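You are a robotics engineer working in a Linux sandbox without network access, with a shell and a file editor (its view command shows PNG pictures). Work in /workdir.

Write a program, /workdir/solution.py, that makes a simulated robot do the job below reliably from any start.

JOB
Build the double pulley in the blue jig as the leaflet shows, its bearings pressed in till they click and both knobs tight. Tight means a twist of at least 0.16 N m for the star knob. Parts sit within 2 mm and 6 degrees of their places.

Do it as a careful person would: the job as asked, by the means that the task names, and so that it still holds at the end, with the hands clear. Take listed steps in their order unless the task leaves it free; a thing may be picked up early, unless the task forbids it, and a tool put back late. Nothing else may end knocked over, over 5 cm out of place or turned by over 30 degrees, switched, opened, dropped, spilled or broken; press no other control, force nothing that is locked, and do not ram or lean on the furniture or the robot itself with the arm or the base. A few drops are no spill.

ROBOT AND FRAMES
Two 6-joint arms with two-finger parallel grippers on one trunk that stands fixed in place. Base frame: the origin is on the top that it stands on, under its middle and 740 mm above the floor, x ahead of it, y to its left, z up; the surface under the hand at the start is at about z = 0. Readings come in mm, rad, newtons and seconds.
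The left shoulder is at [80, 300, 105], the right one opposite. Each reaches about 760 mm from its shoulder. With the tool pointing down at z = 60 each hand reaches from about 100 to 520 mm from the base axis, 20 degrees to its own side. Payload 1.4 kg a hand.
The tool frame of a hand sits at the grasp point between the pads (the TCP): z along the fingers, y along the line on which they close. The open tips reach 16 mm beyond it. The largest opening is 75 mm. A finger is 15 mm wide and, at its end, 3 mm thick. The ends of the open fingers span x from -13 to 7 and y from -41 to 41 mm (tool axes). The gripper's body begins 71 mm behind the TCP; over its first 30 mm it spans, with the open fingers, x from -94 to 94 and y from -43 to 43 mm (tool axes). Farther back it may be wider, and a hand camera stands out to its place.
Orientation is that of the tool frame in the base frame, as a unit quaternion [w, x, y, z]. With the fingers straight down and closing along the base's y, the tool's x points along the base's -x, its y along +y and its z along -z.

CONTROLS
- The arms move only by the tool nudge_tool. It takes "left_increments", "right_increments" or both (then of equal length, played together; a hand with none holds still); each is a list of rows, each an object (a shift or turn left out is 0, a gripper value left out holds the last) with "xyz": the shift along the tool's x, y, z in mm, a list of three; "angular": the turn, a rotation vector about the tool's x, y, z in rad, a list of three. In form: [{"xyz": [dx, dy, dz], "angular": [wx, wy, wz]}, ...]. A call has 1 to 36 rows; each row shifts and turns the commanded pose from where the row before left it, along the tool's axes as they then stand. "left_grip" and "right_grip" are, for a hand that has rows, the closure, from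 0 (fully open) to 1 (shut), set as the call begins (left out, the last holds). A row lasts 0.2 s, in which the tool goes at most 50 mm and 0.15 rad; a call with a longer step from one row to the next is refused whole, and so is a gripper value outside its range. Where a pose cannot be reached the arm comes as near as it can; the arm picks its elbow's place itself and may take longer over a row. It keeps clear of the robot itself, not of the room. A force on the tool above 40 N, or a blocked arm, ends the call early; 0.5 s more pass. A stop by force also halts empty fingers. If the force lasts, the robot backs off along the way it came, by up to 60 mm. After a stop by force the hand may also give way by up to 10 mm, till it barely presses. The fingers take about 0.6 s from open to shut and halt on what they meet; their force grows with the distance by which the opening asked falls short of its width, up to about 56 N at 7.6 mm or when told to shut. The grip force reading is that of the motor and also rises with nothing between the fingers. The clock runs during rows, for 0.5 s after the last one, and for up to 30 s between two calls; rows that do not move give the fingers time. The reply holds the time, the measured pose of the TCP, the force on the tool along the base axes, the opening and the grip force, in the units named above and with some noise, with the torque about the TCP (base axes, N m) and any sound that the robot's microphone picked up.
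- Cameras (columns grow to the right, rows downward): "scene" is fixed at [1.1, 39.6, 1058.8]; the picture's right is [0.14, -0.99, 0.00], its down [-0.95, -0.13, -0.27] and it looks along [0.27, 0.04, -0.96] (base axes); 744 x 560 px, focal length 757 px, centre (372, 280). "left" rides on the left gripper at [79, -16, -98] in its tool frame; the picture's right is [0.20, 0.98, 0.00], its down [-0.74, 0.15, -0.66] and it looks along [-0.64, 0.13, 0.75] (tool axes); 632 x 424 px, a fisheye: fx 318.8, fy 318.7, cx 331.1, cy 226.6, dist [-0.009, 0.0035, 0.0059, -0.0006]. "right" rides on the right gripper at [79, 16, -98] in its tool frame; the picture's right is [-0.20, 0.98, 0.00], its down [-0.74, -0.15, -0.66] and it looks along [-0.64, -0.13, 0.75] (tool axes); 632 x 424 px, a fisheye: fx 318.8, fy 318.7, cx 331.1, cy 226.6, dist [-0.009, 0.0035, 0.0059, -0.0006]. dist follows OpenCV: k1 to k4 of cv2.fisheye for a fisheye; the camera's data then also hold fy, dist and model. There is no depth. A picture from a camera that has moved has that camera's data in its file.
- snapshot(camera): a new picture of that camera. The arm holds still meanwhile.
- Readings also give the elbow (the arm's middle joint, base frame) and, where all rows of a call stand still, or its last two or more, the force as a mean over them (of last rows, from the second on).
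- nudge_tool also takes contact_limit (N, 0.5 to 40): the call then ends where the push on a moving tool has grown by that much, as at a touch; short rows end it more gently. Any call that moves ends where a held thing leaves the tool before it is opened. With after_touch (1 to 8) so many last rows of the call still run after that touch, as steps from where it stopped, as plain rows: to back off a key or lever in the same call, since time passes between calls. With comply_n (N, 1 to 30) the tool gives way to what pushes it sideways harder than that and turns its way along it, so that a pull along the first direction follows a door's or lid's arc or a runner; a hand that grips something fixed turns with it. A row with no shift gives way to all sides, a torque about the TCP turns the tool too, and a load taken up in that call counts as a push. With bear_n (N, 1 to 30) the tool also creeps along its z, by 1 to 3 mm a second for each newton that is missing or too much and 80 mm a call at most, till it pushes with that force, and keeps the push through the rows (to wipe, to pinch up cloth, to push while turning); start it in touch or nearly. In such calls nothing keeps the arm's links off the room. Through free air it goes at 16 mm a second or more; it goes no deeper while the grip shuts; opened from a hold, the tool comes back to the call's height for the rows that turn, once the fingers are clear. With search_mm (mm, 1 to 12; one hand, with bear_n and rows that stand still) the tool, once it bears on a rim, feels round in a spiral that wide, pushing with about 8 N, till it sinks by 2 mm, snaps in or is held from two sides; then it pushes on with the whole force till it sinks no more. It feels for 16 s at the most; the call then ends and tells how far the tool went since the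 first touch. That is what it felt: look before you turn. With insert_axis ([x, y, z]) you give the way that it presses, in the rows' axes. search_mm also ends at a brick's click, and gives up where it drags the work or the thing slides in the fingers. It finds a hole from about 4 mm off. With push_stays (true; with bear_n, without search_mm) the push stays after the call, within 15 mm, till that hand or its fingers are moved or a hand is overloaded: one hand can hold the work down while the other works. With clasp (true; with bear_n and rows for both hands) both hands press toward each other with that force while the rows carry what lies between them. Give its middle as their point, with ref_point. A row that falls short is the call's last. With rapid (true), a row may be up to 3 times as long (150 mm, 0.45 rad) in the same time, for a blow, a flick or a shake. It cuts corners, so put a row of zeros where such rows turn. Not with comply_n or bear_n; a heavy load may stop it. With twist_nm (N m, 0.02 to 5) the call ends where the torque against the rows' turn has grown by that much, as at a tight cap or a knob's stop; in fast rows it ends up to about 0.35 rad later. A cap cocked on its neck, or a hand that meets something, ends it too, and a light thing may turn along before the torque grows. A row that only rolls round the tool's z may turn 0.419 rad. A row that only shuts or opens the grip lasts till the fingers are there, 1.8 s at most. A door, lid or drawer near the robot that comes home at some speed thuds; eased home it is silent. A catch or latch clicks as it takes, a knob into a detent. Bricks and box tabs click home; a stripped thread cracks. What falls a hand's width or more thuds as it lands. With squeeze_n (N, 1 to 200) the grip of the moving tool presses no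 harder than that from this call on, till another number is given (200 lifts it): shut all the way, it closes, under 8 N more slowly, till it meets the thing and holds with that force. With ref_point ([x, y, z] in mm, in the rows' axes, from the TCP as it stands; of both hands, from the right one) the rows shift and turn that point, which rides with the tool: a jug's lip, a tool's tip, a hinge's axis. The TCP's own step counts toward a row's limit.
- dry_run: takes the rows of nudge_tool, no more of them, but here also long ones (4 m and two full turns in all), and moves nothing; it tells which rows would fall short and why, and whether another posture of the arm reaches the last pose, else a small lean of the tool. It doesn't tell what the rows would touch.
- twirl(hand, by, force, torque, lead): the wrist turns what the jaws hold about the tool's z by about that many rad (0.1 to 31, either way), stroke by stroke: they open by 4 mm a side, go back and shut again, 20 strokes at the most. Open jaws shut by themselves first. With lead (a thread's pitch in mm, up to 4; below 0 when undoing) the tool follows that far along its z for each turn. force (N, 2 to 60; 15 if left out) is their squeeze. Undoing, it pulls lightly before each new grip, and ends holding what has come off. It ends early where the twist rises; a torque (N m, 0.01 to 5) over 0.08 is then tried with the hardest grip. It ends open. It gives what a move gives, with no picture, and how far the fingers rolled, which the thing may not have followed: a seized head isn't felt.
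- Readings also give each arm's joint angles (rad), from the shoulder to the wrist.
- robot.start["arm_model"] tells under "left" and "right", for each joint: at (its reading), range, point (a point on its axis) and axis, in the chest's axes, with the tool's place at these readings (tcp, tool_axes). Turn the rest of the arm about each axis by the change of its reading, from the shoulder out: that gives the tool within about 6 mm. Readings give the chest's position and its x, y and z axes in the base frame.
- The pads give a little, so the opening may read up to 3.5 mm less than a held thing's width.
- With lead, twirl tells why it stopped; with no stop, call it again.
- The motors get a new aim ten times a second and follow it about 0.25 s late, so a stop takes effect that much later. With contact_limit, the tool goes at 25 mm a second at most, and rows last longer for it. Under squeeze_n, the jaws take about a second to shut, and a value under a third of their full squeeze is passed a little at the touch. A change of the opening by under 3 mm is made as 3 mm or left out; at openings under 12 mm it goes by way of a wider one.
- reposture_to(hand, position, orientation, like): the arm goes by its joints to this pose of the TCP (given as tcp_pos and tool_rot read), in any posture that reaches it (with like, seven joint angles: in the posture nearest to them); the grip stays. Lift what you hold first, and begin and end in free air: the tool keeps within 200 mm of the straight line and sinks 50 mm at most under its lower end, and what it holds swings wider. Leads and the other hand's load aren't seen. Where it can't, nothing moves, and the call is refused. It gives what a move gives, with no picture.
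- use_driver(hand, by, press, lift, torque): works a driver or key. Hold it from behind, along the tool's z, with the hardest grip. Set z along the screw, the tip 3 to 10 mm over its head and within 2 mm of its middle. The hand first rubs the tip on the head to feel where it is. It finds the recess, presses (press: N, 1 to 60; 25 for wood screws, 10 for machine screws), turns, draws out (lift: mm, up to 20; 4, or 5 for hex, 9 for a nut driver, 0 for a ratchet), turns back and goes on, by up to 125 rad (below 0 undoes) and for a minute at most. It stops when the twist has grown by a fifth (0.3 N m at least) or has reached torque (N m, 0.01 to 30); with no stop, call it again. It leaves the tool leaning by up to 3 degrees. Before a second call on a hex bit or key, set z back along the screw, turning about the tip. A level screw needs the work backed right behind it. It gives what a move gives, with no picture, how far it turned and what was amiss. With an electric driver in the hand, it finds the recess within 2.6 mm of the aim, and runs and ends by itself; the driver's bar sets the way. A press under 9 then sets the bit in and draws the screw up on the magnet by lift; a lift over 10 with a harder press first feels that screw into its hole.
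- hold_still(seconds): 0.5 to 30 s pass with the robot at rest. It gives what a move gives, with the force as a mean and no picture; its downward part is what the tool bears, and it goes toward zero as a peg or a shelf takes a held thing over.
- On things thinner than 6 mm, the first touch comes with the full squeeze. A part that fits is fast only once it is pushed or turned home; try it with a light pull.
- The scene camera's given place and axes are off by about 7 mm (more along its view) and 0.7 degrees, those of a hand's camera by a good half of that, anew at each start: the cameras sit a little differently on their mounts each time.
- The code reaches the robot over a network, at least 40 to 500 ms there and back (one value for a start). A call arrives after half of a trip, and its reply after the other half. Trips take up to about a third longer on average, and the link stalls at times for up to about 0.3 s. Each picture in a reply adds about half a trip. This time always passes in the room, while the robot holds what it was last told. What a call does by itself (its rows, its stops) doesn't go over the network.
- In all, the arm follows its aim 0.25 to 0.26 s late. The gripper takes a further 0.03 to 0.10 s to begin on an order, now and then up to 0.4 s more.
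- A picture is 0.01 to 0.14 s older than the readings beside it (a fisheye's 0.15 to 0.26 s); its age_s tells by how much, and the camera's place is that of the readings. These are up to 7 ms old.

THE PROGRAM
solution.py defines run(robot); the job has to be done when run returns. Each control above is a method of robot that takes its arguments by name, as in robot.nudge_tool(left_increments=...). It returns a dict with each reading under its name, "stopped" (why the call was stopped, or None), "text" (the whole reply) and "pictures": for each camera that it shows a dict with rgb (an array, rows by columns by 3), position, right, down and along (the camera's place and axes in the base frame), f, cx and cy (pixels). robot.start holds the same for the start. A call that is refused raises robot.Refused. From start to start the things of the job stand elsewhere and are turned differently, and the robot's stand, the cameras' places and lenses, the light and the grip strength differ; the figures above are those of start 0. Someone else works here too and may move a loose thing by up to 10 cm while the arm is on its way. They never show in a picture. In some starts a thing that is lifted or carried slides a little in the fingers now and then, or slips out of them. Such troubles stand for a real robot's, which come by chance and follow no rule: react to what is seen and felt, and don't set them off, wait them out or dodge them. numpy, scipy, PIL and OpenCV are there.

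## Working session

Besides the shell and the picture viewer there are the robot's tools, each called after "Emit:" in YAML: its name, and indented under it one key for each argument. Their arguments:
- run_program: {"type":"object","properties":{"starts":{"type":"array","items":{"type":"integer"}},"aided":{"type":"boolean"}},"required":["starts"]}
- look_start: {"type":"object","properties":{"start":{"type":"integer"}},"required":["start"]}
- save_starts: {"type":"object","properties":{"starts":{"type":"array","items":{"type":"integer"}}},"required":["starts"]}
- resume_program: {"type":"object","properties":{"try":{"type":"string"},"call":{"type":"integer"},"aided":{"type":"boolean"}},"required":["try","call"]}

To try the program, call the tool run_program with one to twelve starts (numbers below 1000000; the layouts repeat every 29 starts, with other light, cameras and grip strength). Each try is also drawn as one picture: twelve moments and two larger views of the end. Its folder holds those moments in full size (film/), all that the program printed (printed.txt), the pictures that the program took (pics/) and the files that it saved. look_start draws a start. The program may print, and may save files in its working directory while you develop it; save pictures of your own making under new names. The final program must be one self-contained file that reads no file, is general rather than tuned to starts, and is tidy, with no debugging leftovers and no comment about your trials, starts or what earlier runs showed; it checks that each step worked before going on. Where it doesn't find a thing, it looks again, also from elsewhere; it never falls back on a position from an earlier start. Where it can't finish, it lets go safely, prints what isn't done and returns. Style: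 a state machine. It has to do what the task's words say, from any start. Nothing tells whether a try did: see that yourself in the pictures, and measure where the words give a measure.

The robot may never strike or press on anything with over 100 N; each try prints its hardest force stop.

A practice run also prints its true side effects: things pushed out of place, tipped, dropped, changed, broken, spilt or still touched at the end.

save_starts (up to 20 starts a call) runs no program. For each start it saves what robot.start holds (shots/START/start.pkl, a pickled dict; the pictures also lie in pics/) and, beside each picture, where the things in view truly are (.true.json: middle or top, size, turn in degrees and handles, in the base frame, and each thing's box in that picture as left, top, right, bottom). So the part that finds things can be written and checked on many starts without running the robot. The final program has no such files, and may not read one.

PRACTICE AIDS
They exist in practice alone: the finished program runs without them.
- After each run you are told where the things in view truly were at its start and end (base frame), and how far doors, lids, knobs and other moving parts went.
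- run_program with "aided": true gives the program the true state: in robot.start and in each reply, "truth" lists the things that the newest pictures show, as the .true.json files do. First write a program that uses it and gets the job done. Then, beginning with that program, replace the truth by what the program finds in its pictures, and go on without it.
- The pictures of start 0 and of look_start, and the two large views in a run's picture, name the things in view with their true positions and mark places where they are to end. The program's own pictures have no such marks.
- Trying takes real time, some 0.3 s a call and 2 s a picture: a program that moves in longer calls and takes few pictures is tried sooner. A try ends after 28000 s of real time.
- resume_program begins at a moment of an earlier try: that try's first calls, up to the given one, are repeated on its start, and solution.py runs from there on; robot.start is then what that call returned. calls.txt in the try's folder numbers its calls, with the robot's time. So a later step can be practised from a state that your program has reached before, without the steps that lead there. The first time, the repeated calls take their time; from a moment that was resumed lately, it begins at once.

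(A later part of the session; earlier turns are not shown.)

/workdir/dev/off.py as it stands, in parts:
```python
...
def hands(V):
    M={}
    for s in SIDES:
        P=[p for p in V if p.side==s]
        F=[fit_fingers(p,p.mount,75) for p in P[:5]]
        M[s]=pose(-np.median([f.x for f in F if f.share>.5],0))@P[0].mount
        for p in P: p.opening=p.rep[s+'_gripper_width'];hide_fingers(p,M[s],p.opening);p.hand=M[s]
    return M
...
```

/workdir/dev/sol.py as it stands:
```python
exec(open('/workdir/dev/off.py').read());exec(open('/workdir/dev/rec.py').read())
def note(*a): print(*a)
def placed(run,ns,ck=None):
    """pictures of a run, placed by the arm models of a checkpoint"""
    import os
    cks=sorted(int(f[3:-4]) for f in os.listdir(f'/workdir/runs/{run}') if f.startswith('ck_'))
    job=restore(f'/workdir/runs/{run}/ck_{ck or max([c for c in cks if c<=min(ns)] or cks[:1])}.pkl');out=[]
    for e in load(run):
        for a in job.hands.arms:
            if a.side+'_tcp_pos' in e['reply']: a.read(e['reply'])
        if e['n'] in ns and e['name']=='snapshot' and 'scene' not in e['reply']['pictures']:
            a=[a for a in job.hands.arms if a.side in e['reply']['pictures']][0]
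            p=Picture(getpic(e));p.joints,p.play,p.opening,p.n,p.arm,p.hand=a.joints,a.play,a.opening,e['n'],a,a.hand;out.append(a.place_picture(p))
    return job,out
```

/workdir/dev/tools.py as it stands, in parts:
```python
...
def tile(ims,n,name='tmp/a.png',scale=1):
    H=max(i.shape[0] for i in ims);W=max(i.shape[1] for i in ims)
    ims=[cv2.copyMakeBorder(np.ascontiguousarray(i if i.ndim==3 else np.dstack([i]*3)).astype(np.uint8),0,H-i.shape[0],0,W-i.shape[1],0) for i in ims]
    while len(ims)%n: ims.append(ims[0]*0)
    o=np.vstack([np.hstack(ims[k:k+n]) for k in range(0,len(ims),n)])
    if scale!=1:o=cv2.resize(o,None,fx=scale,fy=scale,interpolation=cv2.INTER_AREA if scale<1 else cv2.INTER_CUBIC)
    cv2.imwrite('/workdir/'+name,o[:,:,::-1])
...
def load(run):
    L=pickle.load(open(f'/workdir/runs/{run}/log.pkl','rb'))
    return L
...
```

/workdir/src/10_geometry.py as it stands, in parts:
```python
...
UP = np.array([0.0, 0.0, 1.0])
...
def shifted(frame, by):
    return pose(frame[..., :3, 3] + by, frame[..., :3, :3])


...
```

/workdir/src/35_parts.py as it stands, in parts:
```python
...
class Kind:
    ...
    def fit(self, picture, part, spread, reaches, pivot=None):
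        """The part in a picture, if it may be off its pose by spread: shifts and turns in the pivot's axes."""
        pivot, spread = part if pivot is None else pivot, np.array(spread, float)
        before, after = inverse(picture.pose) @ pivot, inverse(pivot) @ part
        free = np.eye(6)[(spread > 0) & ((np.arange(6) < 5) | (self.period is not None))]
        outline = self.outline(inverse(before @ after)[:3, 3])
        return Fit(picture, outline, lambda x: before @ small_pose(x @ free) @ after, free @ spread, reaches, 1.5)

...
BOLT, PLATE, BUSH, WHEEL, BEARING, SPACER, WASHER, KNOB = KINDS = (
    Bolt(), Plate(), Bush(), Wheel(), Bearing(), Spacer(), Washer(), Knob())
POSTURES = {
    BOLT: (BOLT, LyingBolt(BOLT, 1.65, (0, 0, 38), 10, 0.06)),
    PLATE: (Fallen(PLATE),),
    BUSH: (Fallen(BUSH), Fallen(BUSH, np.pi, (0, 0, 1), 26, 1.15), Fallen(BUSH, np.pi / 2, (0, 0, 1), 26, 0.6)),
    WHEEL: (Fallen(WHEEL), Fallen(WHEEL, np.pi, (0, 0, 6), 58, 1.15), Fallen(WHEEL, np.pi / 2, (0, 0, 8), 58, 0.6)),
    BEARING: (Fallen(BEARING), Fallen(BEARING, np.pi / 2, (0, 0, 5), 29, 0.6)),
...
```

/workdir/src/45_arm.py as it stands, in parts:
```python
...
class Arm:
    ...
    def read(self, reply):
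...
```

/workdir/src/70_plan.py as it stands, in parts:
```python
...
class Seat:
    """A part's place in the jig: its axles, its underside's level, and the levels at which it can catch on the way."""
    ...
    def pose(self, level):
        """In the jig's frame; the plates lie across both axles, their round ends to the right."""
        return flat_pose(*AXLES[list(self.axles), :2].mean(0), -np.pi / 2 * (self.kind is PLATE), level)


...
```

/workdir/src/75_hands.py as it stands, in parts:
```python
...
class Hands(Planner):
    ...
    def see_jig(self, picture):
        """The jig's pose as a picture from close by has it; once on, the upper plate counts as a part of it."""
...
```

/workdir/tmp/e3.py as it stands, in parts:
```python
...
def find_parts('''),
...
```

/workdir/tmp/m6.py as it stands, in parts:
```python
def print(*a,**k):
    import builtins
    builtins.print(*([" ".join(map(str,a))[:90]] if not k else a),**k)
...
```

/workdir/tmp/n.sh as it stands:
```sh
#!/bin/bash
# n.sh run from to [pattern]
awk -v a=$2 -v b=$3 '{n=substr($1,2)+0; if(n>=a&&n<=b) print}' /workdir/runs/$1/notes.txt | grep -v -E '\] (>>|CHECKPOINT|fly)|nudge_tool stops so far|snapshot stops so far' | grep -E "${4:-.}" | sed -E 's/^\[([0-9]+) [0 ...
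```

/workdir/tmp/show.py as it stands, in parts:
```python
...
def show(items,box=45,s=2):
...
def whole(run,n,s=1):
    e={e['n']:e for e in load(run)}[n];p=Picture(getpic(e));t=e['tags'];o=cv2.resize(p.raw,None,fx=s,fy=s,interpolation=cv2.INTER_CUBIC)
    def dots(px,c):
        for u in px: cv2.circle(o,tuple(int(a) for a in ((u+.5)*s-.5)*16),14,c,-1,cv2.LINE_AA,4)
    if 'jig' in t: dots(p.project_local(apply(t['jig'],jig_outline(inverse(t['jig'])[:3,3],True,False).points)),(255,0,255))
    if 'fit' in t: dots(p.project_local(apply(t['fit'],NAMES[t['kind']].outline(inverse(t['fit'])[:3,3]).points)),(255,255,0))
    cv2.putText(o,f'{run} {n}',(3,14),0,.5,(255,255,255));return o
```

```bash
cd /workdir && cat src/35_parts.py
```

```text
# ----------------------------------------------------------------------------
# The parts. A part's frame lies in the middle of its underside, z up.
# ----------------------------------------------------------------------------

class Kind:
    """A kind of part: its measures, how it shows on a map of the table, and its edges."""

    name = ''
    radius = height = 0.0
    rests_at = off_centre = 0.0
    period = None
    least_score = 0.25
    least_share = 0.55
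    press_opening = press_level = 0.0
    grip_turn = 6
    material, pieces, rims = '', (), ()
    tilt = 0.0

    @property
    def part(self):
        return self

    def score(self, plan):
        """For each cell, how much the map looks like this part standing there."""
        raise NotImplementedError

    def outline(self, eye):
        """The part's edges as seen from a point in its frame."""
        raise NotImplementedError

    def any_outline(self, eye):
        """The edges that show from any side: those of the part's pieces, and the rims on the face toward the eye."""
        outline = silhouette(self.pieces, eye)
        for radius, level, *sides in self.rims:
            if (eye[2] - level) * np.sign(level - 1) > 0.45 * norm(eye):
                shaded = sides[1:] == ['darker', True]
                outline.circle(radius, level, *sides, keep=averted(eye, 0.3) if shaded else None, count=60 if shaded else 24)
        return outline

    def underside(self):
        return ring(self.radius, 0.0, 8)

    def core(self):
        """Points along the part's axis."""
        return np.linspace(0, self.height, 7)[:, None] * UP

    def guesses(self, plan, most=4):
        return [(score, flat_pose(*place, 0.0, self.rests_at))
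                for score, place, _ in plan.peaks(self.score(plan), self.least_score, 1.5 * self.radius, most)]

    def fit(self, picture, part, spread, reaches, pivot=None):
        """The part in a picture, if it may be off its pose by spread: shifts and turns in the pivot's axes."""
        pivot, spread = part if pivot is None else pivot, np.array(spread, float)
        before, after = inverse(picture.pose) @ pivot, inverse(pivot) @ part
        free = np.eye(6)[(spread > 0) & ((np.arange(6) < 5) | (self.period is not None))]
        outline = self.outline(inverse(before @ after)[:3, 3])
        return Fit(picture, outline, lambda x: before @ small_pose(x @ free) @ after, free @ spread, reaches, 1.5)

    def settle(self, picture, guess, reaches, level_spread=0.5):
        """The best fit of a part that lies about at a guessed pose, whichever way it is turned."""
        turns = np.arange(-1, 2) * self.period / 3 if self.period is not None and self.period < np.pi else [0.0]
        fits = [self.fit(picture, guess @ flat_pose(0, 0, turn), (5, 5, level_spread, 0, 0, 0.5), reaches) for turn in turns]
        return max(fits, key=lambda fit: fit.merit)

    def grip(self, yaw, pitch):
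        """The hand's poses in the part's frame when it grips the part."""
        rot, slope, rise = tool_rot(yaw, pitch), np.abs(np.tan(pitch)) + 1e-6, self.touch_level - self.tip_level
        ahead = np.where(pitch >= 0, rise * slope - np.minimum(0.5 * rise * (slope + 1 / slope), PAD_HALF),
                         np.minimum(0.35 * rise / slope, PAD_HALF)) - self.off_centre
        lowest_corner = np.stack([ahead * np.cos(yaw), ahead * np.sin(yaw), self.tip_level + 0 * ahead], -1)
        return pose(lowest_corner - np.where(pitch >= 0, PAD_HALF, -PAD_HALF)[..., None] * rot[..., 0] - TIP * rot[..., 2], rot)


def facing(eye, least):
    """Chooses the outward directions that point toward an eye by more than least."""
    return lambda out: out[:, :2] @ eye[:2] > least * norm(eye[:2])


def averted(eye, least):
    return facing(-eye, least)


class Bolt(Kind):
    name, radius, height, period = 'axle bolt', 10.0, 51.0, np.pi / 3
    tip_level, touch_level, width, gape = 17.0, 24.0, 10.0, 30.0
    least_score, least_share = 0.25, 0.6
    pieces = (rod(4.9, 6.2, 51, 16), 'any', 'lighter'), (rod(9.8, 0, 6.2, 6), 'any', 'lighter')
    material = 'steel glare'

    def score(self, plan):
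        head = ramp(plan.ring('steel', 6.4, 5, 8.5), 0.15, 0.7) * plan.ring('table', 3, 14, 19, 0.6)
        return head * plan.ring('grey black', 45, 0, 4) * (1 - 0.7 * plan.ring('grey black', 47, 10.5, 13.5))

    def outline(self, eye):
        outline = Outline()
        for outward in HEX_FLATS:
            if outward @ eye > -0.85 * norm(eye[:2]) or norm(eye[:2]) < 0.05 * eye[2]:
                middle, along = 8.5 * outward + 6.2 * UP, 3.4 * np.cross(UP, outward)
                outline.line(middle - along, middle + along, outward, 'steel', 'other', 5)
        across = np.cross(UP, eye) / norm(eye[:2])
        for outward in (across, -across):
            outline.line(4.9 * outward + 38 * UP, 4.9 * outward + 49 * UP, outward, 'grey black', 'other', 6)
        return outline.circle(4.4, 50.8, 'grey black', 'other', keep=averted(eye, 0.4), count=20)


class Plate(Kind):
    name, radius, height, rests_at, period = 'side plate', 67.0, 3.0, 16.0, 2 * np.pi
    tip_level, touch_level, width, gape = -2.0, 1.5, 55.6, 72.0
    least_score, press_opening, press_level, grip_turn = 0.5, 6.0, 3.0, 180
    pieces = (np.array([(x, y, z) for x in (-66, 66) for y in (-27.8, 27.8) for z in (0, 3)]), 'paint', 'other'),
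    material = 'paint'
    holes = np.array([[40.0, 0, 0], [-40.0, 0, 0]])
    shape = np.array([27.8, 67.8, 67.8, 14.0, 5.4])

    def any_outline(self, eye):
        return self.outline(eye)

    def underside(self):
        return np.array([(x, y, 0.0) for x in (-66, -33, 0, 33, 66) for y in (-26, 26)])

    def guesses(self, plan, most=3):
        coarse = Plan(plan.picture, plan.cells[0, 0], plan.cells[-1, -1], 5.0)
        yaws = np.radians(np.arange(-180, 0, 7.5))
        scores = coarse.slabs('paint', 19, (64, 27), 12, yaws)
        return [(score, flat_pose(*place, yaws[scores[(slice(None), *index)].argmax()] + turn, self.rests_at))
                for score, place, index in coarse.peaks(scores.max(0), self.least_score, 55, most) for turn in (0, np.pi)]

    def outline(self, eye):
        half, nose, tail, corner, hole = self.shape
        edge = Outline().circle(half, 3, 'paint', 'other', keep=lambda out: out[:, 0] > 0, count=32, centre=(nose - half, 0))
        edge.line((-tail, corner - half + 2, 3), (-tail, half - corner - 2, 3), (-1, 0, 0), 'paint', 'other', 5)
        for sign in (-1, 1):
            edge.line((corner - tail, sign * half, 3), (nose - half, sign * half, 3), (0, sign, 0), 'paint', 'other', 16)
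            edge.circle(corner, 3, 'paint', 'other', keep=lambda out: (out[:, 0] < 0) & (sign * out[:, 1] > 0),
                        count=24, centre=(corner - tail, sign * (half - corner)))
        edge.points[((eye - edge.points) * edge.outward).sum(1) > 0, 2] = 0
        for centre in self.holes:
            edge.circle(hole, 3, 'paint', 'other', True, facing(eye - centre, 0.0), 16, centre[:2])
        return edge


class Bush(Kind):
    name, radius, height = 'flanged bush', 13.0, 9.0
    tip_level, touch_level, width, gape = 4.8, 7.2, 15.0, 32.0
    press_opening, press_level = 19.0, 2.5
    pieces = (rod(12.9, 0, 2.4), 'brass glare', 'other'), (rod(7.5, 2.4, 8.7), 'brass glare', 'other')
    material = 'brass glare'
    rims = (5.4, 0, 'brass glare', 'any', True), (5.4, 8.5, 'brass glare', 'any', True)

    def score(self, plan):
        flange = plan.ring('brass', 2, 8, 12) + 0.6 * plan.ring('glare', 2, 8, 12) * ramp(plan.ring('brass', 5, 0, 14), 0, 0.1)
        return flange * plan.ring('table', 0, 17, 22, 0.6)

    def outline(self, eye):
        if norm(eye) > 175:
            outline = Outline().circle(13, 0, 'brass glare', 'other', keep=facing(eye, 0))
            outline.circle(13, 2.5, 'brass glare', 'other', keep=lambda out: averted(eye, 0)(out) & ~averted(eye, 0.85)(out))
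            return outline.circle(5.4, 8.5, 'brass glare', 'darker', True, count=16)
        sides, slant = ('brass glare black', 'table jig paint'), norm(eye[:2]) / eye[2]
        outline = Outline().circle(12.9, 0, 'brass glare', 'other', keep=facing(eye, 0.6))
        outline.circle(12.9, 1.3, *sides, keep=lambda out: facing(eye, -0.3)(out) & ~facing(eye, 0.6)(out))
        if slant > 0.9:
            outline.circle(12.9, 2.3, *sides, keep=lambda out: averted(eye, 0.3)(out) & ~averted(eye, 0.75)(out))
            return outline.circle(7.5, 8.5, *sides, keep=averted(eye, 0.6), count=40)
        outline.circle(12.9, 2.3, *sides, keep=averted(eye, 0.3))
        sides = 'brass black', 'table jig paint white'
        return outline.circle(5.5, 8.3, *sides, True, facing(eye, 0.55), 24).circle(5.5, 0, *sides, True, averted(eye, 0.55), 24)


class Wheel(Kind):
    name, radius, height = 'pulley wheel', 29.0, 16.0
    tip_level, touch_level, width, gape = 1.2, 9.0, 58.0, 75.0
    least_score, press_opening, press_level = 0.45, 45.0, 16.0
    shape = np.array([29.1, 14.2, 28.9, 0.0])
    pieces = (rod(29, 0, 14.6), 'black', 'other'),
    material = 'black'
    rims = (7.8, 0, 'black', 'darker', True), (14.6, 16, 'black', 'darker', True)

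    def score(self, plan):
        return plan.ring('black', 16, 17, 27) * plan.ring('table', 8, 37, 44, 0.6)

    def outline(self, eye):
        rim, top, lower_rim, bottom = self.shape
        outline = Outline().circle(rim, top, 'black', 'other', keep=averted(eye, 0.05), count=64)
        return outline.circle(lower_rim, bottom, 'black', 'other', keep=facing(eye, 0.15), count=64)


class Bearing(Kind):
    name, radius, height = 'ball bearing', 14.5, 10.0
    tip_level, touch_level, width, gape = 4.0, 7.5, 29.0, 45.0
    press_opening, press_level = 18.0, 10.0
    shape = np.array([12.27, 7.95])
    pieces = (rod(14.5, 0, 10), 'any', 'any'),
    material = 'steel glare seal'
    rims = [(radius, level, 'seal', 'other', hole) for radius, hole in ((12.27, False), (7.95, True)) for level in (0, 10)]

    def score(self, plan):
        return (plan.ring('seal', 10, 8.5, 12) * (1 - plan.ring('seal', 10, 0, 6)) * (1 - plan.ring('seal wood', 10, 15, 19))
                * ramp(plan.ring('table', 5, 21, 26, 0.6), 0.1, 0.6))

    def outline(self, eye):
        return Outline().circle(self.shape[0], 10, 'seal', 'other', count=40).circle(self.shape[1], 10, 'seal', 'other', True, count=28)


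class Spacer(Kind):
    name, radius, height = 'spacer', 10.0, 8.0
    tip_level, touch_level, width, gape = 2.0, 5.5, 20.0, 36.0
    press_opening, press_level = 14.5, 8.0
    shape = np.array([10.0, 5.3])
    pieces = (rod(10, 0, 8), 'grey', 'any'),
    material = 'grey'
    rims = (5.3, 0, 'grey', 'any', True), (5.3, 8, 'grey', 'any', True)

    def score(self, plan):
        return plan.ring('white', 8, 6, 9.5) * (1 - 0.9 * plan.ring('white', 8, 0, 3.5)) * plan.ring('table', 4, 16, 21, 0.6)

    def outline(self, eye):
        if norm(eye) > 175:
            return Outline().circle(self.shape[0], 8, 'white', 'darker', count=36).circle(self.shape[1], 8, 'white', 'darker', True, count=24)
        outline = Outline().circle(self.shape[0], 8, 'grey', 'any', keep=averted(eye, 0.2), count=40)
        return outline.circle(self.shape[0], 0, 'grey', 'any', keep=facing(eye, 0.3), count=40).circle(self.shape[1], 8, 'grey', 'any', True, count=24)


class Washer(Kind):
    name, radius, height, rests_at = 'washer', 13.5, 2.5, 16.0
    tip_level, touch_level, width, gape = -2.3, 1.3, 27.0, 37.0
    press_opening, press_level = 18.0, 2.5
    shape = np.array([13.42, 5.5])
    pieces = (rod(13.42, 0, 2.5), 'grey glare', 'other'),
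    material = 'steel glare'
    rims = (5.5, 2.5, 'grey glare', 'other', True),

    def score(self, plan):
        return (plan.ring('steel glare', 18.5, 7.5, 12.5) * plan.ring('wood table', 12, 18, 22, 0.6)
                * ramp(plan.ring('wood', 8, 16, 26), 0.05, 0.3))

    def outline(self, eye):
        steel = 'steel glare' if norm(eye) > 175 else 'grey glare'
        return Outline().circle(self.shape[0], 2.5, steel, 'other', count=40).circle(self.shape[1], 2.5, steel, 'other', True, count=20)


class Knob(Kind):
    name, radius, height, period = 'star knob', 19.0, 21.0, 2 * np.pi / 5
    tip_level, touch_level, width, gape = 5.0, 15.0, 35.0, 52.0
    off_centre, grip_turn = 2.5, 36
    pieces = [(np.vstack([rod(3.8, 9, 19.5, 12) + 14.7 * out, rod(6, 8.5, 20.5, 12) + 8.5 * out]), 'black', 'other') for out in ring(1.0, 0.0, 5)]
    pieces.append((rod(10.5, 0, 8.5), 'brass glare', 'other'))
    material = 'black brass glare'
    rims = (10.5, 0, 'brass glare', 'other'), (6, 0, 'brass glare', 'other', True), (8.8, 20.5, 'brass glare', 'darker')
    shape = np.array([8.8, 6.0, 20.5, 18.4, 20.0, 8.0, 3.8])

    def score(self, plan):
        return (ramp(plan.ring('brass glare', 21, 5.5, 8.5), 0.05, 0.5) * plan.ring('black', 17, 10.5, 14)
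                * plan.ring('table', 10, 26, 32, 0.6))

    def outline(self, eye):
        insert, hole, top, lobe, high, low, tip = self.shape
        outline = Outline().circle(insert, top, 'brass glare', 'darker', count=28).circle(hole, top, 'brass glare', 'darker', True, count=16)
        for out in ring(1.0, 0.0, 5):
            for keep, level in ((averted(eye, 0.1), high), (facing(eye, 0.1), low)):
                outline.circle(tip, level, 'black', 'other', keep=lambda normals: keep(normals) & (normals @ out > 0.4),
                               count=20, centre=(lobe - tip) * out[:2])
        return outline


class Fallen(Kind):
    """A part as it may lie after a fall, tipped about y. This frame lies on the table, under the point to grip it by.

    Let go with a tilt of no more than rights_within, the part falls onto a better side."""

    least_share = 0.6

    def __init__(self, part, tilt=0.0, middle=(0, 0, 0), width=0.0, rights_within=0.0):
        self.whole, self.name, self.tilt, self.rights_within = part, part.name, tilt, rights_within
        rot, corners = spin(1, tilt), np.vstack([piece[0] for piece in part.pieces])
        self.lie = pose((-(rot @ middle)[0], 0, -(corners @ rot[2]).min()), rot)
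        self.corners = apply(self.lie, corners)
        self.radius, self.height = norm(self.corners[:, :2]).max(), self.corners[:, 2].max()
        self.period, self.grip_turn = (part.period, part.grip_turn) if tilt in (0, np.pi) else (2 * np.pi, 180)
        if tilt:
            self.touch_level = apply(self.lie, middle)[2]
            self.tip_level, self.width, self.gape = max(self.touch_level - 6, 1.0), width, min(width + 22, 75.0)
        else:
            self.touch_level, self.tip_level, self.width, self.gape = part.touch_level, part.tip_level, part.width, part.gape
            self.off_centre = part.off_centre

    @property
    def part(self):
        return self.whole

    def underside(self):
        return self.corners[::len(self.corners) // 24 + 1]

    def core(self):
        return apply(self.lie, self.part.core())

    def guesses(self, plan, most=4):
        low, high = self.corners.min(0), self.corners.max(0)
        middle, half = (low + high) * [0.5, 0, 0], (high - low)[:2] * [0.43, 0.2 if self.part is BOLT else 0.4]
        yaws = np.radians(np.arange(0, 180, 15)) if self.grip_turn == 180 else np.zeros(1)
        scores = plan.slabs(self.part.material, 0.6 * self.height, half, 14, yaws)
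        scores *= 0.4 + 0.6 * plan.ring(GROUND, 0, 0.8 * self.radius, self.radius + 16, 0.6) ** 2
        return [(score, flat_pose(*place, yaws[scores[(slice(None), *index)].argmax()] + turn) @ pose(-middle))
                for score, place, index in plan.peaks(scores.max(0), self.least_score, self.radius, most)
                for turn in ((0, np.pi) if len(yaws) > 1 else (0,))]

    def outline(self, eye):
        return Outline().include(self.part.any_outline(apply(inverse(self.lie), eye)), self.lie)

    def edge(self, picture, part):
        """The outer edge, as a picture has it for a pose of this frame."""
        eye = apply(inverse(part @ self.lie), picture.pose[:3, 3])
        return Outline().include(silhouette(self.part.pieces, eye), self.lie)

    def settle(self, picture, guess, reaches, level_spread=0.5):
        """The part may also lie askew on something low; it has to be of its own colours, and to stand out from the ground."""
        flat = self.fit(picture, super().settle(picture, guess, reaches, level_spread).pose, (3, 3, level_spread, 0, 0, 0.3), (4, 2))
        askew = flat
        for steps in (reaches, (3, 2)):
            askew = self.fit(picture, askew.pose, (14, 14, 14, 0.25, 0.25, 0.3), steps)
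        edge = self.edge(picture, askew.pose)
        around, within = (apply(askew.pose, edge.points + step * edge.outward) for step in (3, -2))
        askew.merit -= 0.15 * picture.share('table', around) - 0.03
        fit = askew if askew.merit > flat.merit and -3 < askew.pose[2, 3] < 55 and askew.pose[2, 2] > 0.8 else flat
        plain = ramp(picture.share(GROUND, around), 0.2, 0.55) * ramp(picture.share(self.part.material, within), 0.1, 0.3)
        fit.share, fit.merit = plain * fit.share, plain * fit.merit
        return fit


class LyingBolt(Fallen):
    least_score = 0.2

    def settle(self, picture, guess, reaches, level_spread=0.5):
        """What shows beside its shank tells how high it lies."""
        fit, eye = self.place_by_areas(picture, guess, 9.0), picture.pose[:3, 3]
        beside = apply(fit.pose, np.column_stack(mesh(np.arange(-20, 13, 4), (-9, 9), 0)))
        level = JIG_TOP * min(2 * picture.share('jig wood', beside), 1) + 19 * picture.share('paint', beside)
        return self.place_by_areas(picture, shifted(fit.pose, (eye - fit.pose[:3, 3]) * (level - fit.pose[2, 3]) / (eye[2] - fit.pose[2, 3])), 4.5)

    def place_by_areas(self, picture, guess, reach):
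        """Its flanks mirror the ground and its edges are faint: the bright ridge, the head and the ground around it have to fit."""
        colours, view, edge = Colours(picture.rgb(0.7)), picture.open_view(), self.edge(picture, guess)
        x, y, yaw = mesh(*[np.arange(-reach, reach + 0.1, 1.5)] * 2, np.arange(-0.25, 0.26, 0.05))
        poses = guess @ pose(np.stack([x, y, 0 * x], -1), spin(2, yaw))

        def mean(image, points):
            return picture.sample((image * view).astype(np.float32), picture.project(apply(poses, points))).sum(-1) / max(len(points), 1)

        around = Colours(picture.sample(picture.rgb(), picture.project(apply(guess, edge.points + 9 * edge.outward))))
        plain = np.max([colours[name] * ramp(colours.value / (np.average(around.value, weights=around[name] + 1e-6) + 1e-3), 0.72, 0.92)
                        for name in GROUND.split()], 0)
        ridge = apply(self.lie, np.linspace(2, 49, 24)[:, None] * UP) + 3.5 * UP
        head = (edge.points - 1.5 * edge.outward)[apply(inverse(self.lie), edge.points)[:, 2] < 6.3]
        scores = (mean(colours[BOLT.material], ridge) * ramp(mean(colours[GROUND], edge.points + 4 * edge.outward), 0.5, 0.85)
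                  * (0.3 + 0.7 * mean(1 - plain, head)) * (0.5 + 0.5 * mean(plain, edge.points + 2.5 * edge.outward)))
        best = poses[scores.argmax()]
        return SimpleNamespace(pose=best, local=inverse(picture.pose) @ best, share=1.2 * scores.max(), merit=0.6 * scores.max())


GROUND = 'table wood jig paint'
BOLT, PLATE, BUSH, WHEEL, BEARING, SPACER, WASHER, KNOB = KINDS = (
    Bolt(), Plate(), Bush(), Wheel(), Bearing(), Spacer(), Washer(), Knob())
POSTURES = {
    BOLT: (BOLT, LyingBolt(BOLT, 1.65, (0, 0, 38), 10, 0.06)),
    PLATE: (Fallen(PLATE),),
    BUSH: (Fallen(BUSH), Fallen(BUSH, np.pi, (0, 0, 1), 26, 1.15), Fallen(BUSH, np.pi / 2, (0, 0, 1), 26, 0.6)),
    WHEEL: (Fallen(WHEEL), Fallen(WHEEL, np.pi, (0, 0, 6), 58, 1.15), Fallen(WHEEL, np.pi / 2, (0, 0, 8), 58, 0.6)),
    BEARING: (Fallen(BEARING), Fallen(BEARING, np.pi / 2, (0, 0, 5), 29, 0.6)),
    SPACER: (Fallen(SPACER), Fallen(SPACER, np.pi / 2, (0, 0, 4), 20, 0.6)),
    WASHER: (Fallen(WASHER),),
    KNOB: (Fallen(KNOB), Fallen(KNOB, np.pi, (0, 0, 12), 35, 1.6), Fallen(KNOB, 1.06, (-4.5, 0, 14), 35, 0.2),
           Fallen(KNOB, np.pi / 2, (-4.5, 0, 14), 35, 0.2), Fallen(KNOB, -np.pi / 2, (-4.5, 0, 14), 35, 0.2))}


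def in_line(eye, core, other, within):
    """Whether an eye has the middle of one part's core in line with another's core."""
    sight = core.mean(0) - eye
    return norm(np.cross(other - eye, sight / norm(sight))).min() < within


def find_parts(picture, kinds, middle, reach):
    """The parts that a picture shows within reach of a point: their kinds, scores and fits."""
    plan, fits, found = Plan(picture, middle[:2] - reach, middle[:2] + reach, 2.0), [], []
    for kind in kinds:
        reaches = (16, 8, 4, 2) if kind.part is PLATE else (5, 2) if kind in KINDS else (10, 5, 2)
        fits += [(kind, score, kind.settle(picture, guess, reaches)) for score, guess in kind.guesses(plan)]
    for kind, score, fit in sorted(fits, key=lambda entry: -entry[2].merit):
        if fit.share >= kind.least_share and not any(
                in_line(picture.pose[:3, 3], apply(fit.pose, kind.core()), apply(known.pose, other.core()), max(14, kind.part.radius / 2))
                for other, _, known in found if other.part is kind.part):
            found.append((kind, score, fit))
    return found
```

```bash
cd /workdir && cat src/27_plan.py src/30_jig.py; cat tmp/m10.py
```

```text
class Plan:
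    """A picture as a map of the table: what materials it shows over each cell, at any height."""

    def __init__(self, picture, low, high, cell):
        self.picture, self.cell = picture, cell
        self.cells = self.grid(low, high, cell)
        self.colours, self.view = Colours(picture.rgb(0.8)), picture.open_view()
        self.materials, self.levels = {}, {}

    @staticmethod
    def grid(low, high, cell):
        return np.stack(np.meshgrid(*[np.arange(a, b, cell) for a, b in zip(low, high)], indexing='ij'), -1)

    def level(self, height):
        if height not in self.levels:
            points = np.dstack([self.cells, np.full(self.cells.shape[:2], height)])
            pixels = self.picture.project(points).astype(np.float32)
            self.levels[height] = pixels, cv2.remap(self.view, pixels, None, cv2.INTER_LINEAR)
        return self.levels[height]

    def layer(self, material, height, unseen):
        """How much each cell shows the material; cells out of view get the value unseen."""
        if material not in self.materials:
            self.materials[material] = self.colours[material].astype(np.float32)
        pixels, seen = self.level(height)
        return cv2.remap(self.materials[material], pixels, None, cv2.INTER_LINEAR) * seen + unseen * (1 - seen)

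    def mean(self, layer, reach, shape):
        """For each cell, the layer's mean over the offsets (x, y) at which shape holds."""
        steps = np.arange(-np.ceil(reach / self.cell), np.ceil(reach / self.cell) + 1) * self.cell
        kernel = shape(*np.meshgrid(steps, steps, indexing='ij')).astype(np.float32)
        return cv2.filter2D(layer, -1, kernel / kernel.sum(), borderType=cv2.BORDER_REPLICATE)

    def ring(self, material, height, inner, outer, unseen=0.3):
        return self.mean(self.layer(material, height, unseen), outer,
                         lambda x, y: (np.hypot(x, y) >= inner) & (np.hypot(x, y) <= outer))

    def slabs(self, material, height, half, margin, yaws):
        """For each yaw and cell, how well a box of the material, with none of it around, fits there."""
        layer, scores = self.layer(material, height, 0.35), []
        for yaw in yaws:
            def beyond(x, y):
                return np.maximum(np.abs(x * np.cos(yaw) + y * np.sin(yaw)) - half[0],
                                  np.abs(y * np.cos(yaw) - x * np.sin(yaw)) - half[1])
            reach = norm(half) + 1.5 * margin
            inside = self.mean(layer, reach, lambda x, y: beyond(x, y) < 0)
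            around = self.mean(layer, reach, lambda x, y: (beyond(x, y) > 2) & (beyond(x, y) < margin))
            scores.append(inside * (1 - around))
        return np.array(scores)

    def peaks(self, score, least, apart, most=4):
        """The best cells of a score: its value, the place and the index."""
        score, found = score.copy(), []
        while len(found) < most and score.max() > least:
            index = np.unravel_index(score.argmax(), score.shape)
            found.append((float(score[index]), self.cells[index], index))
            score[norm(self.cells - self.cells[index]) < apart] = 0
        return found


# ----------------------------------------------------------------------------
# The jig. Its frame lies on the table under its middle, x away from the robot.
# ----------------------------------------------------------------------------

JIG_HALF = np.array([41.95, 100.0])
JIG_TOP = 8.1
COLLAR_TOP = 14.4
AXLES = np.array([[0.0, 40.0, 0.0], [0.0, -40.0, 0.0]])
JIG_CORNERS = np.array([[x * JIG_HALF[0], y * JIG_HALF[1], JIG_TOP] for x, y in ((1, 1), (-1, 1), (-1, -1), (1, -1))])
HEX_FLATS = ring(1.0, 0.0, 6)


def jig_outline(eye, inner_edges, collars):
    """The jig's edges as seen from a point in its frame; the first 96 points are its silhouette, side by side."""
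    outline, facing = Outline(), []
    for start, end in zip(JIG_CORNERS, np.roll(JIG_CORNERS, -1, 0)):
        along = (end - start) / norm(end - start)
        outward = np.cross(along, UP)
        slope = (eye - start) @ outward / eye[2]
        drop = JIG_TOP * UP * (slope > 0)
        outline.line(start + 4 * along - drop, end - 4 * along - drop, outward, 'jig', 'table', 24)
        if slope > 0.3 and inner_edges:
            facing.append((start + 4 * along - 0.1 * outward, end - 4 * along - 0.1 * outward, outward, 16))
    for axle in AXLES if collars else ():
        for outward in HEX_FLATS:
            middle, along = axle + 15.0 * outward + COLLAR_TOP * UP, 5 * np.cross(UP, outward)
            if (eye - middle) @ outward > 0.35 * eye[2]:
                facing.append((middle - along, middle + along, outward, 5))
    for start, end, outward, count in facing:
        outline.line(start, end, outward, 'jig', 'darker', count)
    return outline


def fit_jig(picture, jig, shift, turn, reaches, collars=True, cover=None):
    """The jig in a picture, if it may be so far off its pose; cover is the outline of what lies on top."""
    start, cover = inverse(picture.pose) @ jig, cover or Outline()
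    eye, spread = apply(inverse(jig), picture.pose[:3, 3]), [shift] * 3 + [turn] * 3
    outline = jig_outline(eye, False, False).include(cover, pose())
    fit = Fit(picture, outline, lambda x: start @ small_pose(x), spread, reaches, 2.5)
    outline = jig_outline(inverse(fit.local)[:3, 3], True, collars).include(cover, pose())
    fit = Fit(picture, outline, lambda x: start @ small_pose(x), spread, (2, 2), 1.5, fit.x)
    fit.sides = fit.good[:96].reshape(4, 24).sum(1)
    return fit


def find_jig(picture):
    """The jig's fit in a picture from a roughly known place, or None."""
    plan = Plan(picture, (60, -400), (620, 400), 5.0)
    yaws = np.radians(np.arange(-90, 90, 7.5))
    scores = plan.slabs('jig', JIG_TOP, JIG_HALF, 20, yaws) * ramp(plan.ring('table', 0, 60, 125, 0.6), 0.1, 0.6)
    for _, place, index in plan.peaks(scores.max(0), 0.35, 100, 2):
        jig = flat_pose(*place, yaws[scores[(slice(None), *index)].argmax()])
        fit = fit_jig(picture, jig, 12, 0.06, (20, 12, 7, 4))
        if fit.sides.min() >= 6 and fit.sides.sum() >= 50 and fit.pose[2, 2] > 0.98 and abs(fit.pose[2, 3]) < 50:
            return fit
    return None


def print(*a,**k):
    import builtins
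    builtins.print(*([" ".join(map(str,a))[:90]] if not k else a),**k)
_fly=Workplace.fly
DROPPED=set()
def fly(self,arm,target,opening=None):
    if arm.load is not None and arm.load.kind in KINDS and arm.load.kind.name not in DROPPED:
        kind=arm.load.kind;DROPPED.add(kind.name)
        rng=np.random.default_rng(int(abs(self.room.jig[0,3])*10)+KINDS.index(kind))
        amount=.15 if kind is PLATE else .5 if kind is WASHER else .9
        for _ in range(30):
            G=shifted(arm.hand,np.r_[rng.normal(0,16,2),0])@small_pose(np.r_[0,0,0,rng.uniform(-1,1,3)*[amount/2,amount,.5]])
            if arm.room(G)>.05 and body_gap(arm.side,arm.model.joints(G),75)>20 and apply(G,self.points(arm))[:,2].min()>62 and self.crowding(arm,G,self.room.heights(),75)<.5: arm.glide([arm.model.joints(G)]);break
        note('INJECT',kind.name,apply(arm.hand,TIP_POINT))
        arm.set_jaws(75);arm.set_jaws(0);arm.send([],None,True,1)
    return _fly(self,arm,target,opening)
Workplace.fly=fly
def run(robot):
    global REC
    watchdog(7000);robot=REC=Recorder(robot,int(RESUME[1]) if RESUME else 0)
    try:
        job=restore(f'/workdir/runs/{RESUME[0]}/ck_{RESUME[1]}.pkl') if RESUME else Job(robot)
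        DROPPED.update(k.name for k in job.room.fallen)
        job.MOST_SETBACKS=job.setbacks+18;job.MOST_ATTEMPTS=30
        job.run(job.choose if RESUME else None)
    except BaseException: print(_tb.format_exc()[-300:],flush=True)
    robot.save()
```

```bash
cd /workdir && cat runs/0{19,2}*/notes.txt | grep "SEATED?" | sed -E 's/^\[[^]]*\] SEATED\? //; s/ on the (left|right)//' | python3 -c "
import sys,re,collections,numpy as np
D=collections.defaultdict(list)
for l in sys.stdin:
    m=re.match(r'([a-z ]+) ([0-9.]+) ',l)
    if m: D[m[1]].append(float(m[2]))
for k,v in D.items(): print(k,len(v),np.sort(v)[:12],np.percentile(v,[10,50]))
"; python3 - <<'E'
exec(open('/workdir/tmp/show.py').read())
job,ps=placed('028_start124',[714,775,729,746],714)
room=job.room
for p in ps:
    if p.n in (714,775):
        for k,s,f in find_parts(p,POSTURES[WASHER],room.jig[:3,3],170): print(p.n,s,f.pose[:3,3].round(1),f.share,f.merit)
        seat=Seat(WASHER,(1,),49.5,[61])
        part=job.hands.see_jig(p)@seat.pose(seat.level)
        print(p.n,[WASHER.fit(p,shifted(part,l*UP),(0.6,0.6,5,0,0,.05),(6,3,2)).share for l in (0,7)],part[:3,3])
tile([whole('028_start124',714),whole('028_start124',775)],2)
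E
```

```text
axle bolt 89 [0.   0.   0.07 0.56 0.73 0.75 0.82 0.84 0.84 0.86 0.86 0.86] [0.856 0.91 ]
side plate 81 [0.   0.   0.   0.   0.01 0.01 0.01 0.02 0.03 0.03 0.05 0.1 ] [0.03 0.83]
flanged bush 73 [0.44 0.46 0.49 0.52 0.53 0.54 0.55 0.55 0.55 0.56 0.57 0.57] [0.55 0.64]
pulley wheel 71 [0.42 0.88 0.9  0.9  0.9  0.92 0.92 0.92 0.92 0.93 0.93 0.93] [0.92 0.97]
ball bearing 67 [0.75 0.78 0.79 0.79 0.79 0.79 0.79 0.79 0.79 0.81 0.81 0.81] [0.79 0.81]
spacer 67 [0.08 0.36 0.45 0.45 0.47 0.47 0.48 0.48 0.48 0.5  0.5  0.5 ] [0.48 0.55]
washer 53 [0.6  0.6  0.6  0.62 0.63 0.65 0.67 0.67 0.67 0.67 0.67 0.67] [0.654 0.67 ]
star knob 112 [0.09 0.29 0.45 0.45 0.45 0.46 0.47 0.47 0.48 0.48 0.49 0.49] [0.49 0.62]
714 0.2868194282054901 [237.  -73.1  50.7] 0.819672131147541 0.832564082222027
jig [19 16 11  1] 100 [-0.78 -0.11 -0.31] [ 0.11 -0.27 -0.23]
714 [np.float64(0.0), np.float64(0.0)] [263.92 -74.32  49.11]
775 0.29449477791786194 [237.9 -72.7  50.7] 0.9452054794520548 0.8803530969413657
jig [24 24 23  1] 101 [-0.69  0.6   0.89] [ 0.25 -0.08  0.17]
775 [np.float64(0.23333333333333334), np.float64(0.21666666666666667)] [264.47 -73.74  50.21]
```

View /workdir/tmp/a.png

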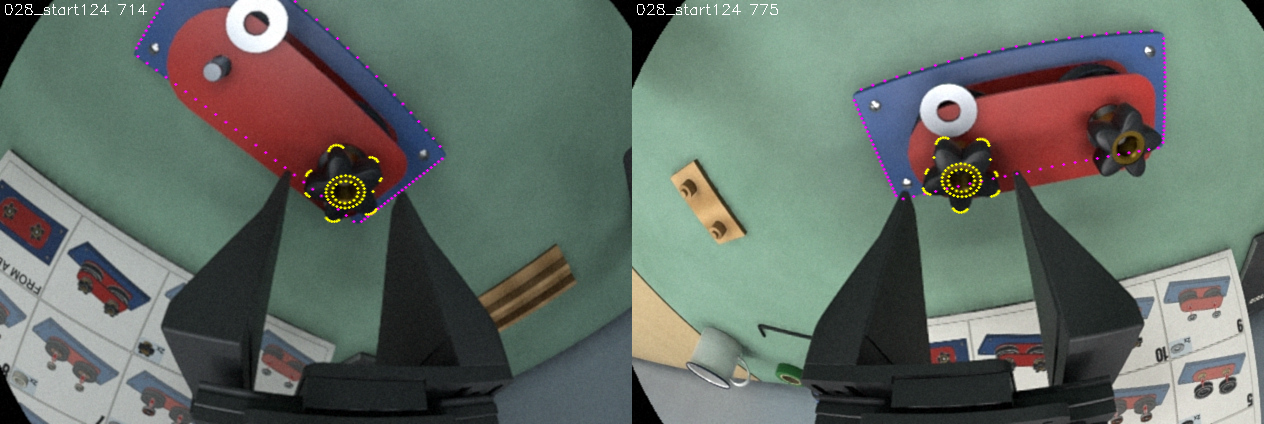

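```bash
cd /workdir && W=170 tmp/n.sh 028_start174 148 200 'DO|fallen|SETB|grasp' | head -20; W=170 tmp/n.sh 028_start174 400 700 'DO|SETB' | head -30; grep -n "def ring\|def shifted\|def tool_rot\|def mesh" -A6 src/10_geometry.py | head -60
```

```text
148 SETBACK the flanged bush does not show under the hand 
151 DO flanged bush on the left left 0.0 False [435.5 166.3] 0.0 pitch 0.0
156 fallen side plate 0.0 [379.0 39.6 8.1] 0.9 0.8 0.6 0.4 <393,48 z-2-21 y-51 t11>
156 DO flanged bush on the left left 0.0 False [470.0 250.0] 0.0 pitch 0.0
158 fallen side plate 0.0 [376.5 30.6 2.0] 0.9 0.8 0.7 0.2 <393,48 z-2-21 y-51 t11>
164 grasp off [-0.6 0.3 -0.4] <472,264 z0-9 y34 t0>
186 DO flanged bush on the right left 0.4 False [420.4 57.7] 0.0 pitch 0.1
188 fallen side plate 0.0 [379.5 40.1 5.8] 0.9 0.8 0.7 0.6 <393,48 z-2-21 y-51 t11>
194 grasp off [-0.5 0.4 -0.0] <433,69 z0-9 y40 t0>
427 DO spacer on the right right 0.0 False [312.2 -194.9] 0.0 pitch 0.0
456 DO side plate left 1.6 False [379.5 40.1] 0.0 pitch 0.2
528 DO side plate left 11.9 False [374.5 21.0] 0.0 pitch 0.3
537 SETBACK the fingers met something over the side plate 
540 DO side plate right 12.2 False [374.6 26.3] 0.0 pitch 0.4
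553 SETBACK the grip on the side plate is 0 mm wide 
556 DO side plate left 13.3 False [373.4 27.2] 0.0 pitch 0.2
559 DO side plate left 13.2 False [385.1 25.5] 0.0 pitch 0.4
561 DO side plate right 14.6 False [384.7 25.6] 0.0 pitch 0.7
564 DO side plate left 20.3 False [383.5 25.3 ] 0.0 pitch 0.0
573 SETBACK the fingers met something over the side plate 
576 DO side plate right 13.6 False [384.9 24.9] 0.0 pitch 0.5
579 DO side plate right 20.5 False [383.7 25.0] 0.0 pitch 0.2
587 SETBACK the fingers met something over the side plate 
590 DO side plate left 21.7 False [384.5 26.4] 0.0 pitch 0.1
598 SETBACK the fingers met something over the side plate 
601 DO side plate right 21.9 False [384.2 24.0] 0.0 pitch 0.1
610 SETBACK the fingers met something over the side plate 
613 DO side plate left 22.9 False [384.2 26.6] 0.0 pitch 0.5
621 SETBACK the fingers met something over the side plate 
624 DO side plate right 15.4 False [384.9 25.4] 0.0 pitch 0.6
627 DO side plate left 23.1 True [383.5 25.2] 0.0 pitch 0.3
637 SETBACK the fingers met something over the side plate 
640 DO side plate right 15.4 False [386.0 25.2] 0.0 pitch 0.6
644 DO side plate right 23.3 False [383.2 25.6 ] 0.0 pitch 0.3
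652 SETBACK the fingers met something over the side plate 
56:def shifted(frame, by):
57-    return pose(frame[..., :3, 3] + by, frame[..., :3, :3])
58-
59-
60-def inverse(frame):
61-    return np.linalg.inv(frame)
62-
--
74:def tool_rot(yaw, pitch=0.0):
75-    """Fingers down, closing level; pitch leans them away from the camera."""
76-    return spin(2, yaw) @ spin(1, -np.asarray(pitch)) @ DOWN
77-
78-
79-def wrap(angle, period=2 * np.pi):
80-    return (angle + period / 2) % period - period / 2
--
87:def mesh(*ranges):
88-    return [grid.ravel() for grid in np.meshgrid(*ranges, indexing='ij')]
89-
90-
91-def ramp(x, low, high):
92-    return np.clip((x - low) / (high - low), 0.0, 1.0)
93-
```

```bash
cd /workdir && W=190 tmp/n.sh 028_start174 456 530 'DO|SETB|look_at|in hand|gripped|grasp|peck|fallen' | head -30; sed -n '456,530p' runs/028_start174/calls.txt | awk '{printf "%s ",substr($4,1,1)}'; grep -E '^\[(45[6-9]|4[6-9].|5[0-2].) .*>>' runs/028_start174/notes.txt | awk '{printf "%s%s ",$1,$5}'
```

```text
456 DO side plate left 1.6 False [379.5 40.1] 0.0 pitch 0.2
459 look_at side plate 0.8 [-0.0 -1.0 0.8]
459 fallen side plate 0.0 [379.4 39.2 7.1] 0.9 0.8 0.7 0.6 <394,48 z-2-21 y-51 t11>
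461 look_at side plate 0.7 [-0.0 0.3 0.4]
470 grasp off [0.8 -0.0 -0.9] <394,48 z-2-21 y-51 t11>
471 gripped 55.2
472 in hand 0.7 0.6 [0.2 -0.0 -0.4] [0.3 -0.4 0.0] | 0.6 [0.3 -0.0 -0.5] [0.4 -0.4 0.0] 55.2 <394,48 z-2-21 y-51 t10>
476 in hand 0.9 0.8 [0.1 0.0 -0.3] [0.0 -1.1 -0.0] | 0.8 [0.2 0.0 -0.3] [0.0 -1.1 -0.0] 55.2 <326,26 z68-74 y-90 t1>
480 peck (0, 0) [0.3 -0.4 0.0] -2.8 2.6 <330,23 z58-64 y-90 t2>
482 in hand 0.8 0.8 [-0.0 0.0 0.1] [-0.0 0.7 0.0] | 0.8 [-0.0 0.0 0.1] [-0.0 0.7 0.0] 55.2 <329,25 z64-71 y-90 t2>
486 peck (1.7, 0) [-0.0 0.1 -0.9 ] -3.0 2.4 <329,26 z58-63 y-90 t2>
488 in hand 0.9 0.8 [0.0 0. -0.0] [-0. -0. -0.0] | 0.8 [0.0 0.0 -0.0] [-0. -0. -0.0] 55.2 <327,27 z64-69 y-90 t1>
493 peck (-1.7, 0) [-0.4 0.4 -0.3] -4.6 3.9 <331,24 z56-62 y-90 t2>
528 fallen side plate 0.0 [374.5 21.0 0.6] 0.9 0.8 0.7 0.3 <389,35 z0-15 y-93 t12>
528 DO side plate left 11.9 False [374.5 21.0] 0.0 pitch 0.3
530 look_at side plate 0.9 [-0.5 5.3 3.8]
530 fallen side plate 0.0 [374.0 26.7 5.0] 0.9 0.9 0.8 0.6 <389,35 z0-15 y-93 t12>
s n n s n s n n n n n n n n n n s n n n s n n n n n s n n n n n s n n n n n n n n n s n n s n n n n n n n n n n n n n n n n n s n s s n s s n n s n s [456seated [456choose [456approach [459grip [472put_on [493lower [497check [498press [518choose [518search [521choose [521search [524choose [524search [528choose [528approach 
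```

```bash
cd /workdir && W=150 tmp/n.sh 028_start174 476 519 | grep -v "in hand" ; python3 - <<'E'
exec(open('/workdir/dev/sol.py').read())
L={e['n']:e for e in load('028_start174')}
for n in (475,477,480,486,493,494,495,496,497,500,503,505,507):
    r=L[n]['reply']
    if 'truth' in r: print(n,[(t['name'].split()[-1],np.round(t['centre']).astype(int).tolist(),round(t['tilt'])) for t in r['truth'] if t['name'] in ('side plate','axle bolt')],r.get('left_wrist_force'))
E
```

```text
476 jig [0 5 0 4] 9 [-0.3 -0. 0.0] [-0. 0. 0.0]
477 ALIGN plate 3.9 15.8 0.4 0.1
480 peck (0, 0) [0.3 -0.4 0.0] -2.8 2.6 <330,23 z58-64 y-90 t2>
483 ALIGN plate 4.1 14.6 0.4 0.1
486 peck (1.7, 0) [-0.0 0.1 -0.9 ] -3.0 2.4 <329,26 z58-63 y-90 t2>
489 ALIGN plate 4.1 14.2 0.3 0.1
493 peck (-1.7, 0) [-0.4 0.4 -0.3] -4.6 3.9 <331,24 z56-62 y-90 t2>
494 down 9.0 5.0 [2.4 -2.6 9.6]
498 jig [0 19 14 5] 38 [-0.8 -0.9 0.8 ] [-0.1 0.2 -0.1]
498 SEATED? side plate 0.0 [0.8 -0.2 -7.7] <327,25 z16-19 y-91 t0>
501 jig [18 7 24 5] 54 [-0.5 -1.1 -0.0] [-0.2 0.2 -0.1]
505 press [0.3 -0.0 5.0] -0.4 [0.2 0.5 0.8]
506 press [-0.5 0.2 1.6] -0.3 [1.7 -1.4 1. ]
507 press [-0.5 -0.0 -1.7] -0.2 [-0.1 -0.5 0.2]
508 press [-0.8 -0.0 -5.5] -0.5 [-0.7 -0.1 1. ]
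509 press [-0.5 0.1 -9.7] -1.2 [-2.9 4.1 -2.1]
510 press [-0.5 -0.4 -12.2] -0.2 [-0.3 0. -0.2]
511 press [-0.0 -1.0 -16.3] -0.8 [-0.3 0.3 0.1]
512 press [-0.5 -0.1 -19.5] -0.5 [1.8 -1.8 0.2]
513 press [-0.5 1.1 -22.8 ] -0.3 [0.9 -2.1 0.9]
514 press [-0.8 1.5 -25.3] 0.6 [0.3 0.8 3.1]
515 press [-0.6 2.3 -27.2 ] 2.3 [-0.7 -1.7 8.9]
516 press [-0.2 2.4 -28.0] 4.9 [-1.1 -1.6 12.4]
518 felt -27.6
475 [('plate', [322, 24, 24], 27), ('plate', [326, 26, 71], 1), ('bolt', [311, 63, 34], 47), ('bolt', [312, -18, 34], 45)] [2.8, -2.3, -0.6]
477 [('plate', [322, 24, 24], 27), ('plate', [328, 25, 67], 1), ('bolt', [311, 63, 34], 47), ('bolt', [312, -18, 34], 45)] [-3.9, 4.0, -3.8]
480 [('plate', [322, 24, 24], 26), ('plate', [330, 23, 61], 2), ('bolt', [312, 62, 34], 44), ('bolt', [313, -19, 35], 43)] [0.1, -1.4, 4.3]
486 [('plate', [323, 24, 24], 26), ('plate', [329, 26, 60], 2), ('bolt', [313, 62, 35], 43), ('bolt', [313, -18, 35], 42)] [-0.1, -0.2, 2.0]
493 [('plate', [323, 24, 23], 24), ('plate', [331, 24, 59], 2), ('bolt', [314, 62, 35], 39), ('bolt', [314, -18, 35], 39)] [2.1, -1.4, 4.1]
494 [('plate', [323, 24, 23], 23), ('plate', [332, 24, 59], 2), ('bolt', [315, 62, 35], 38), ('bolt', [314, -18, 35], 38)] [2.4, -2.6, 9.6]
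495 [('plate', [323, 24, 23], 24), ('plate', [331, 25, 59], 2), ('bolt', [314, 62, 35], 39), ('bolt', [314, -18, 35], 39)] [-2.9, 2.9, -0.6]
496 [('plate', [324, 24, 23], 21), ('plate', [335, 25, 57], 3), ('bolt', [316, 63, 36], 34), ('bolt', [316, -18, 36], 34)] [-0.7, -0.4, 0.1]
497 [('plate', [327, 25, 18], 0), ('plate', [389, 35, 8], 12), ('bolt', [328, 65, 36], 0), ('bolt', [328, -15, 36], 0)] [1.4, 0.0, -1.0]
500 [('plate', [327, 25, 18], 0), ('plate', [389, 35, 8], 12), ('bolt', [328, 65, 36], 0), ('bolt', [328, -15, 36], 0)] [-0.1, -0.7, -0.1]
503 [('plate', [327, 25, 18], 0), ('plate', [389, 35, 8], 12), ('bolt', [328, 65, 36], 0), ('bolt', [328, -15, 36], 0)] [0.3, -0.5, 1.2]
505 [('plate', [327, 25, 18], 0), ('plate', [389, 35, 8], 12), ('bolt', [328, 65, 36], 0), ('bolt', [328, -15, 36], 0)] [0.2, 0.5, 1.4]
507 [('plate', [327, 25, 18], 0), ('plate', [389, 35, 8], 12), ('bolt', [328, 65, 36], 0), ('bolt', [328, -15, 36], 0)] [-0.1, -0.5, 0.8]
```

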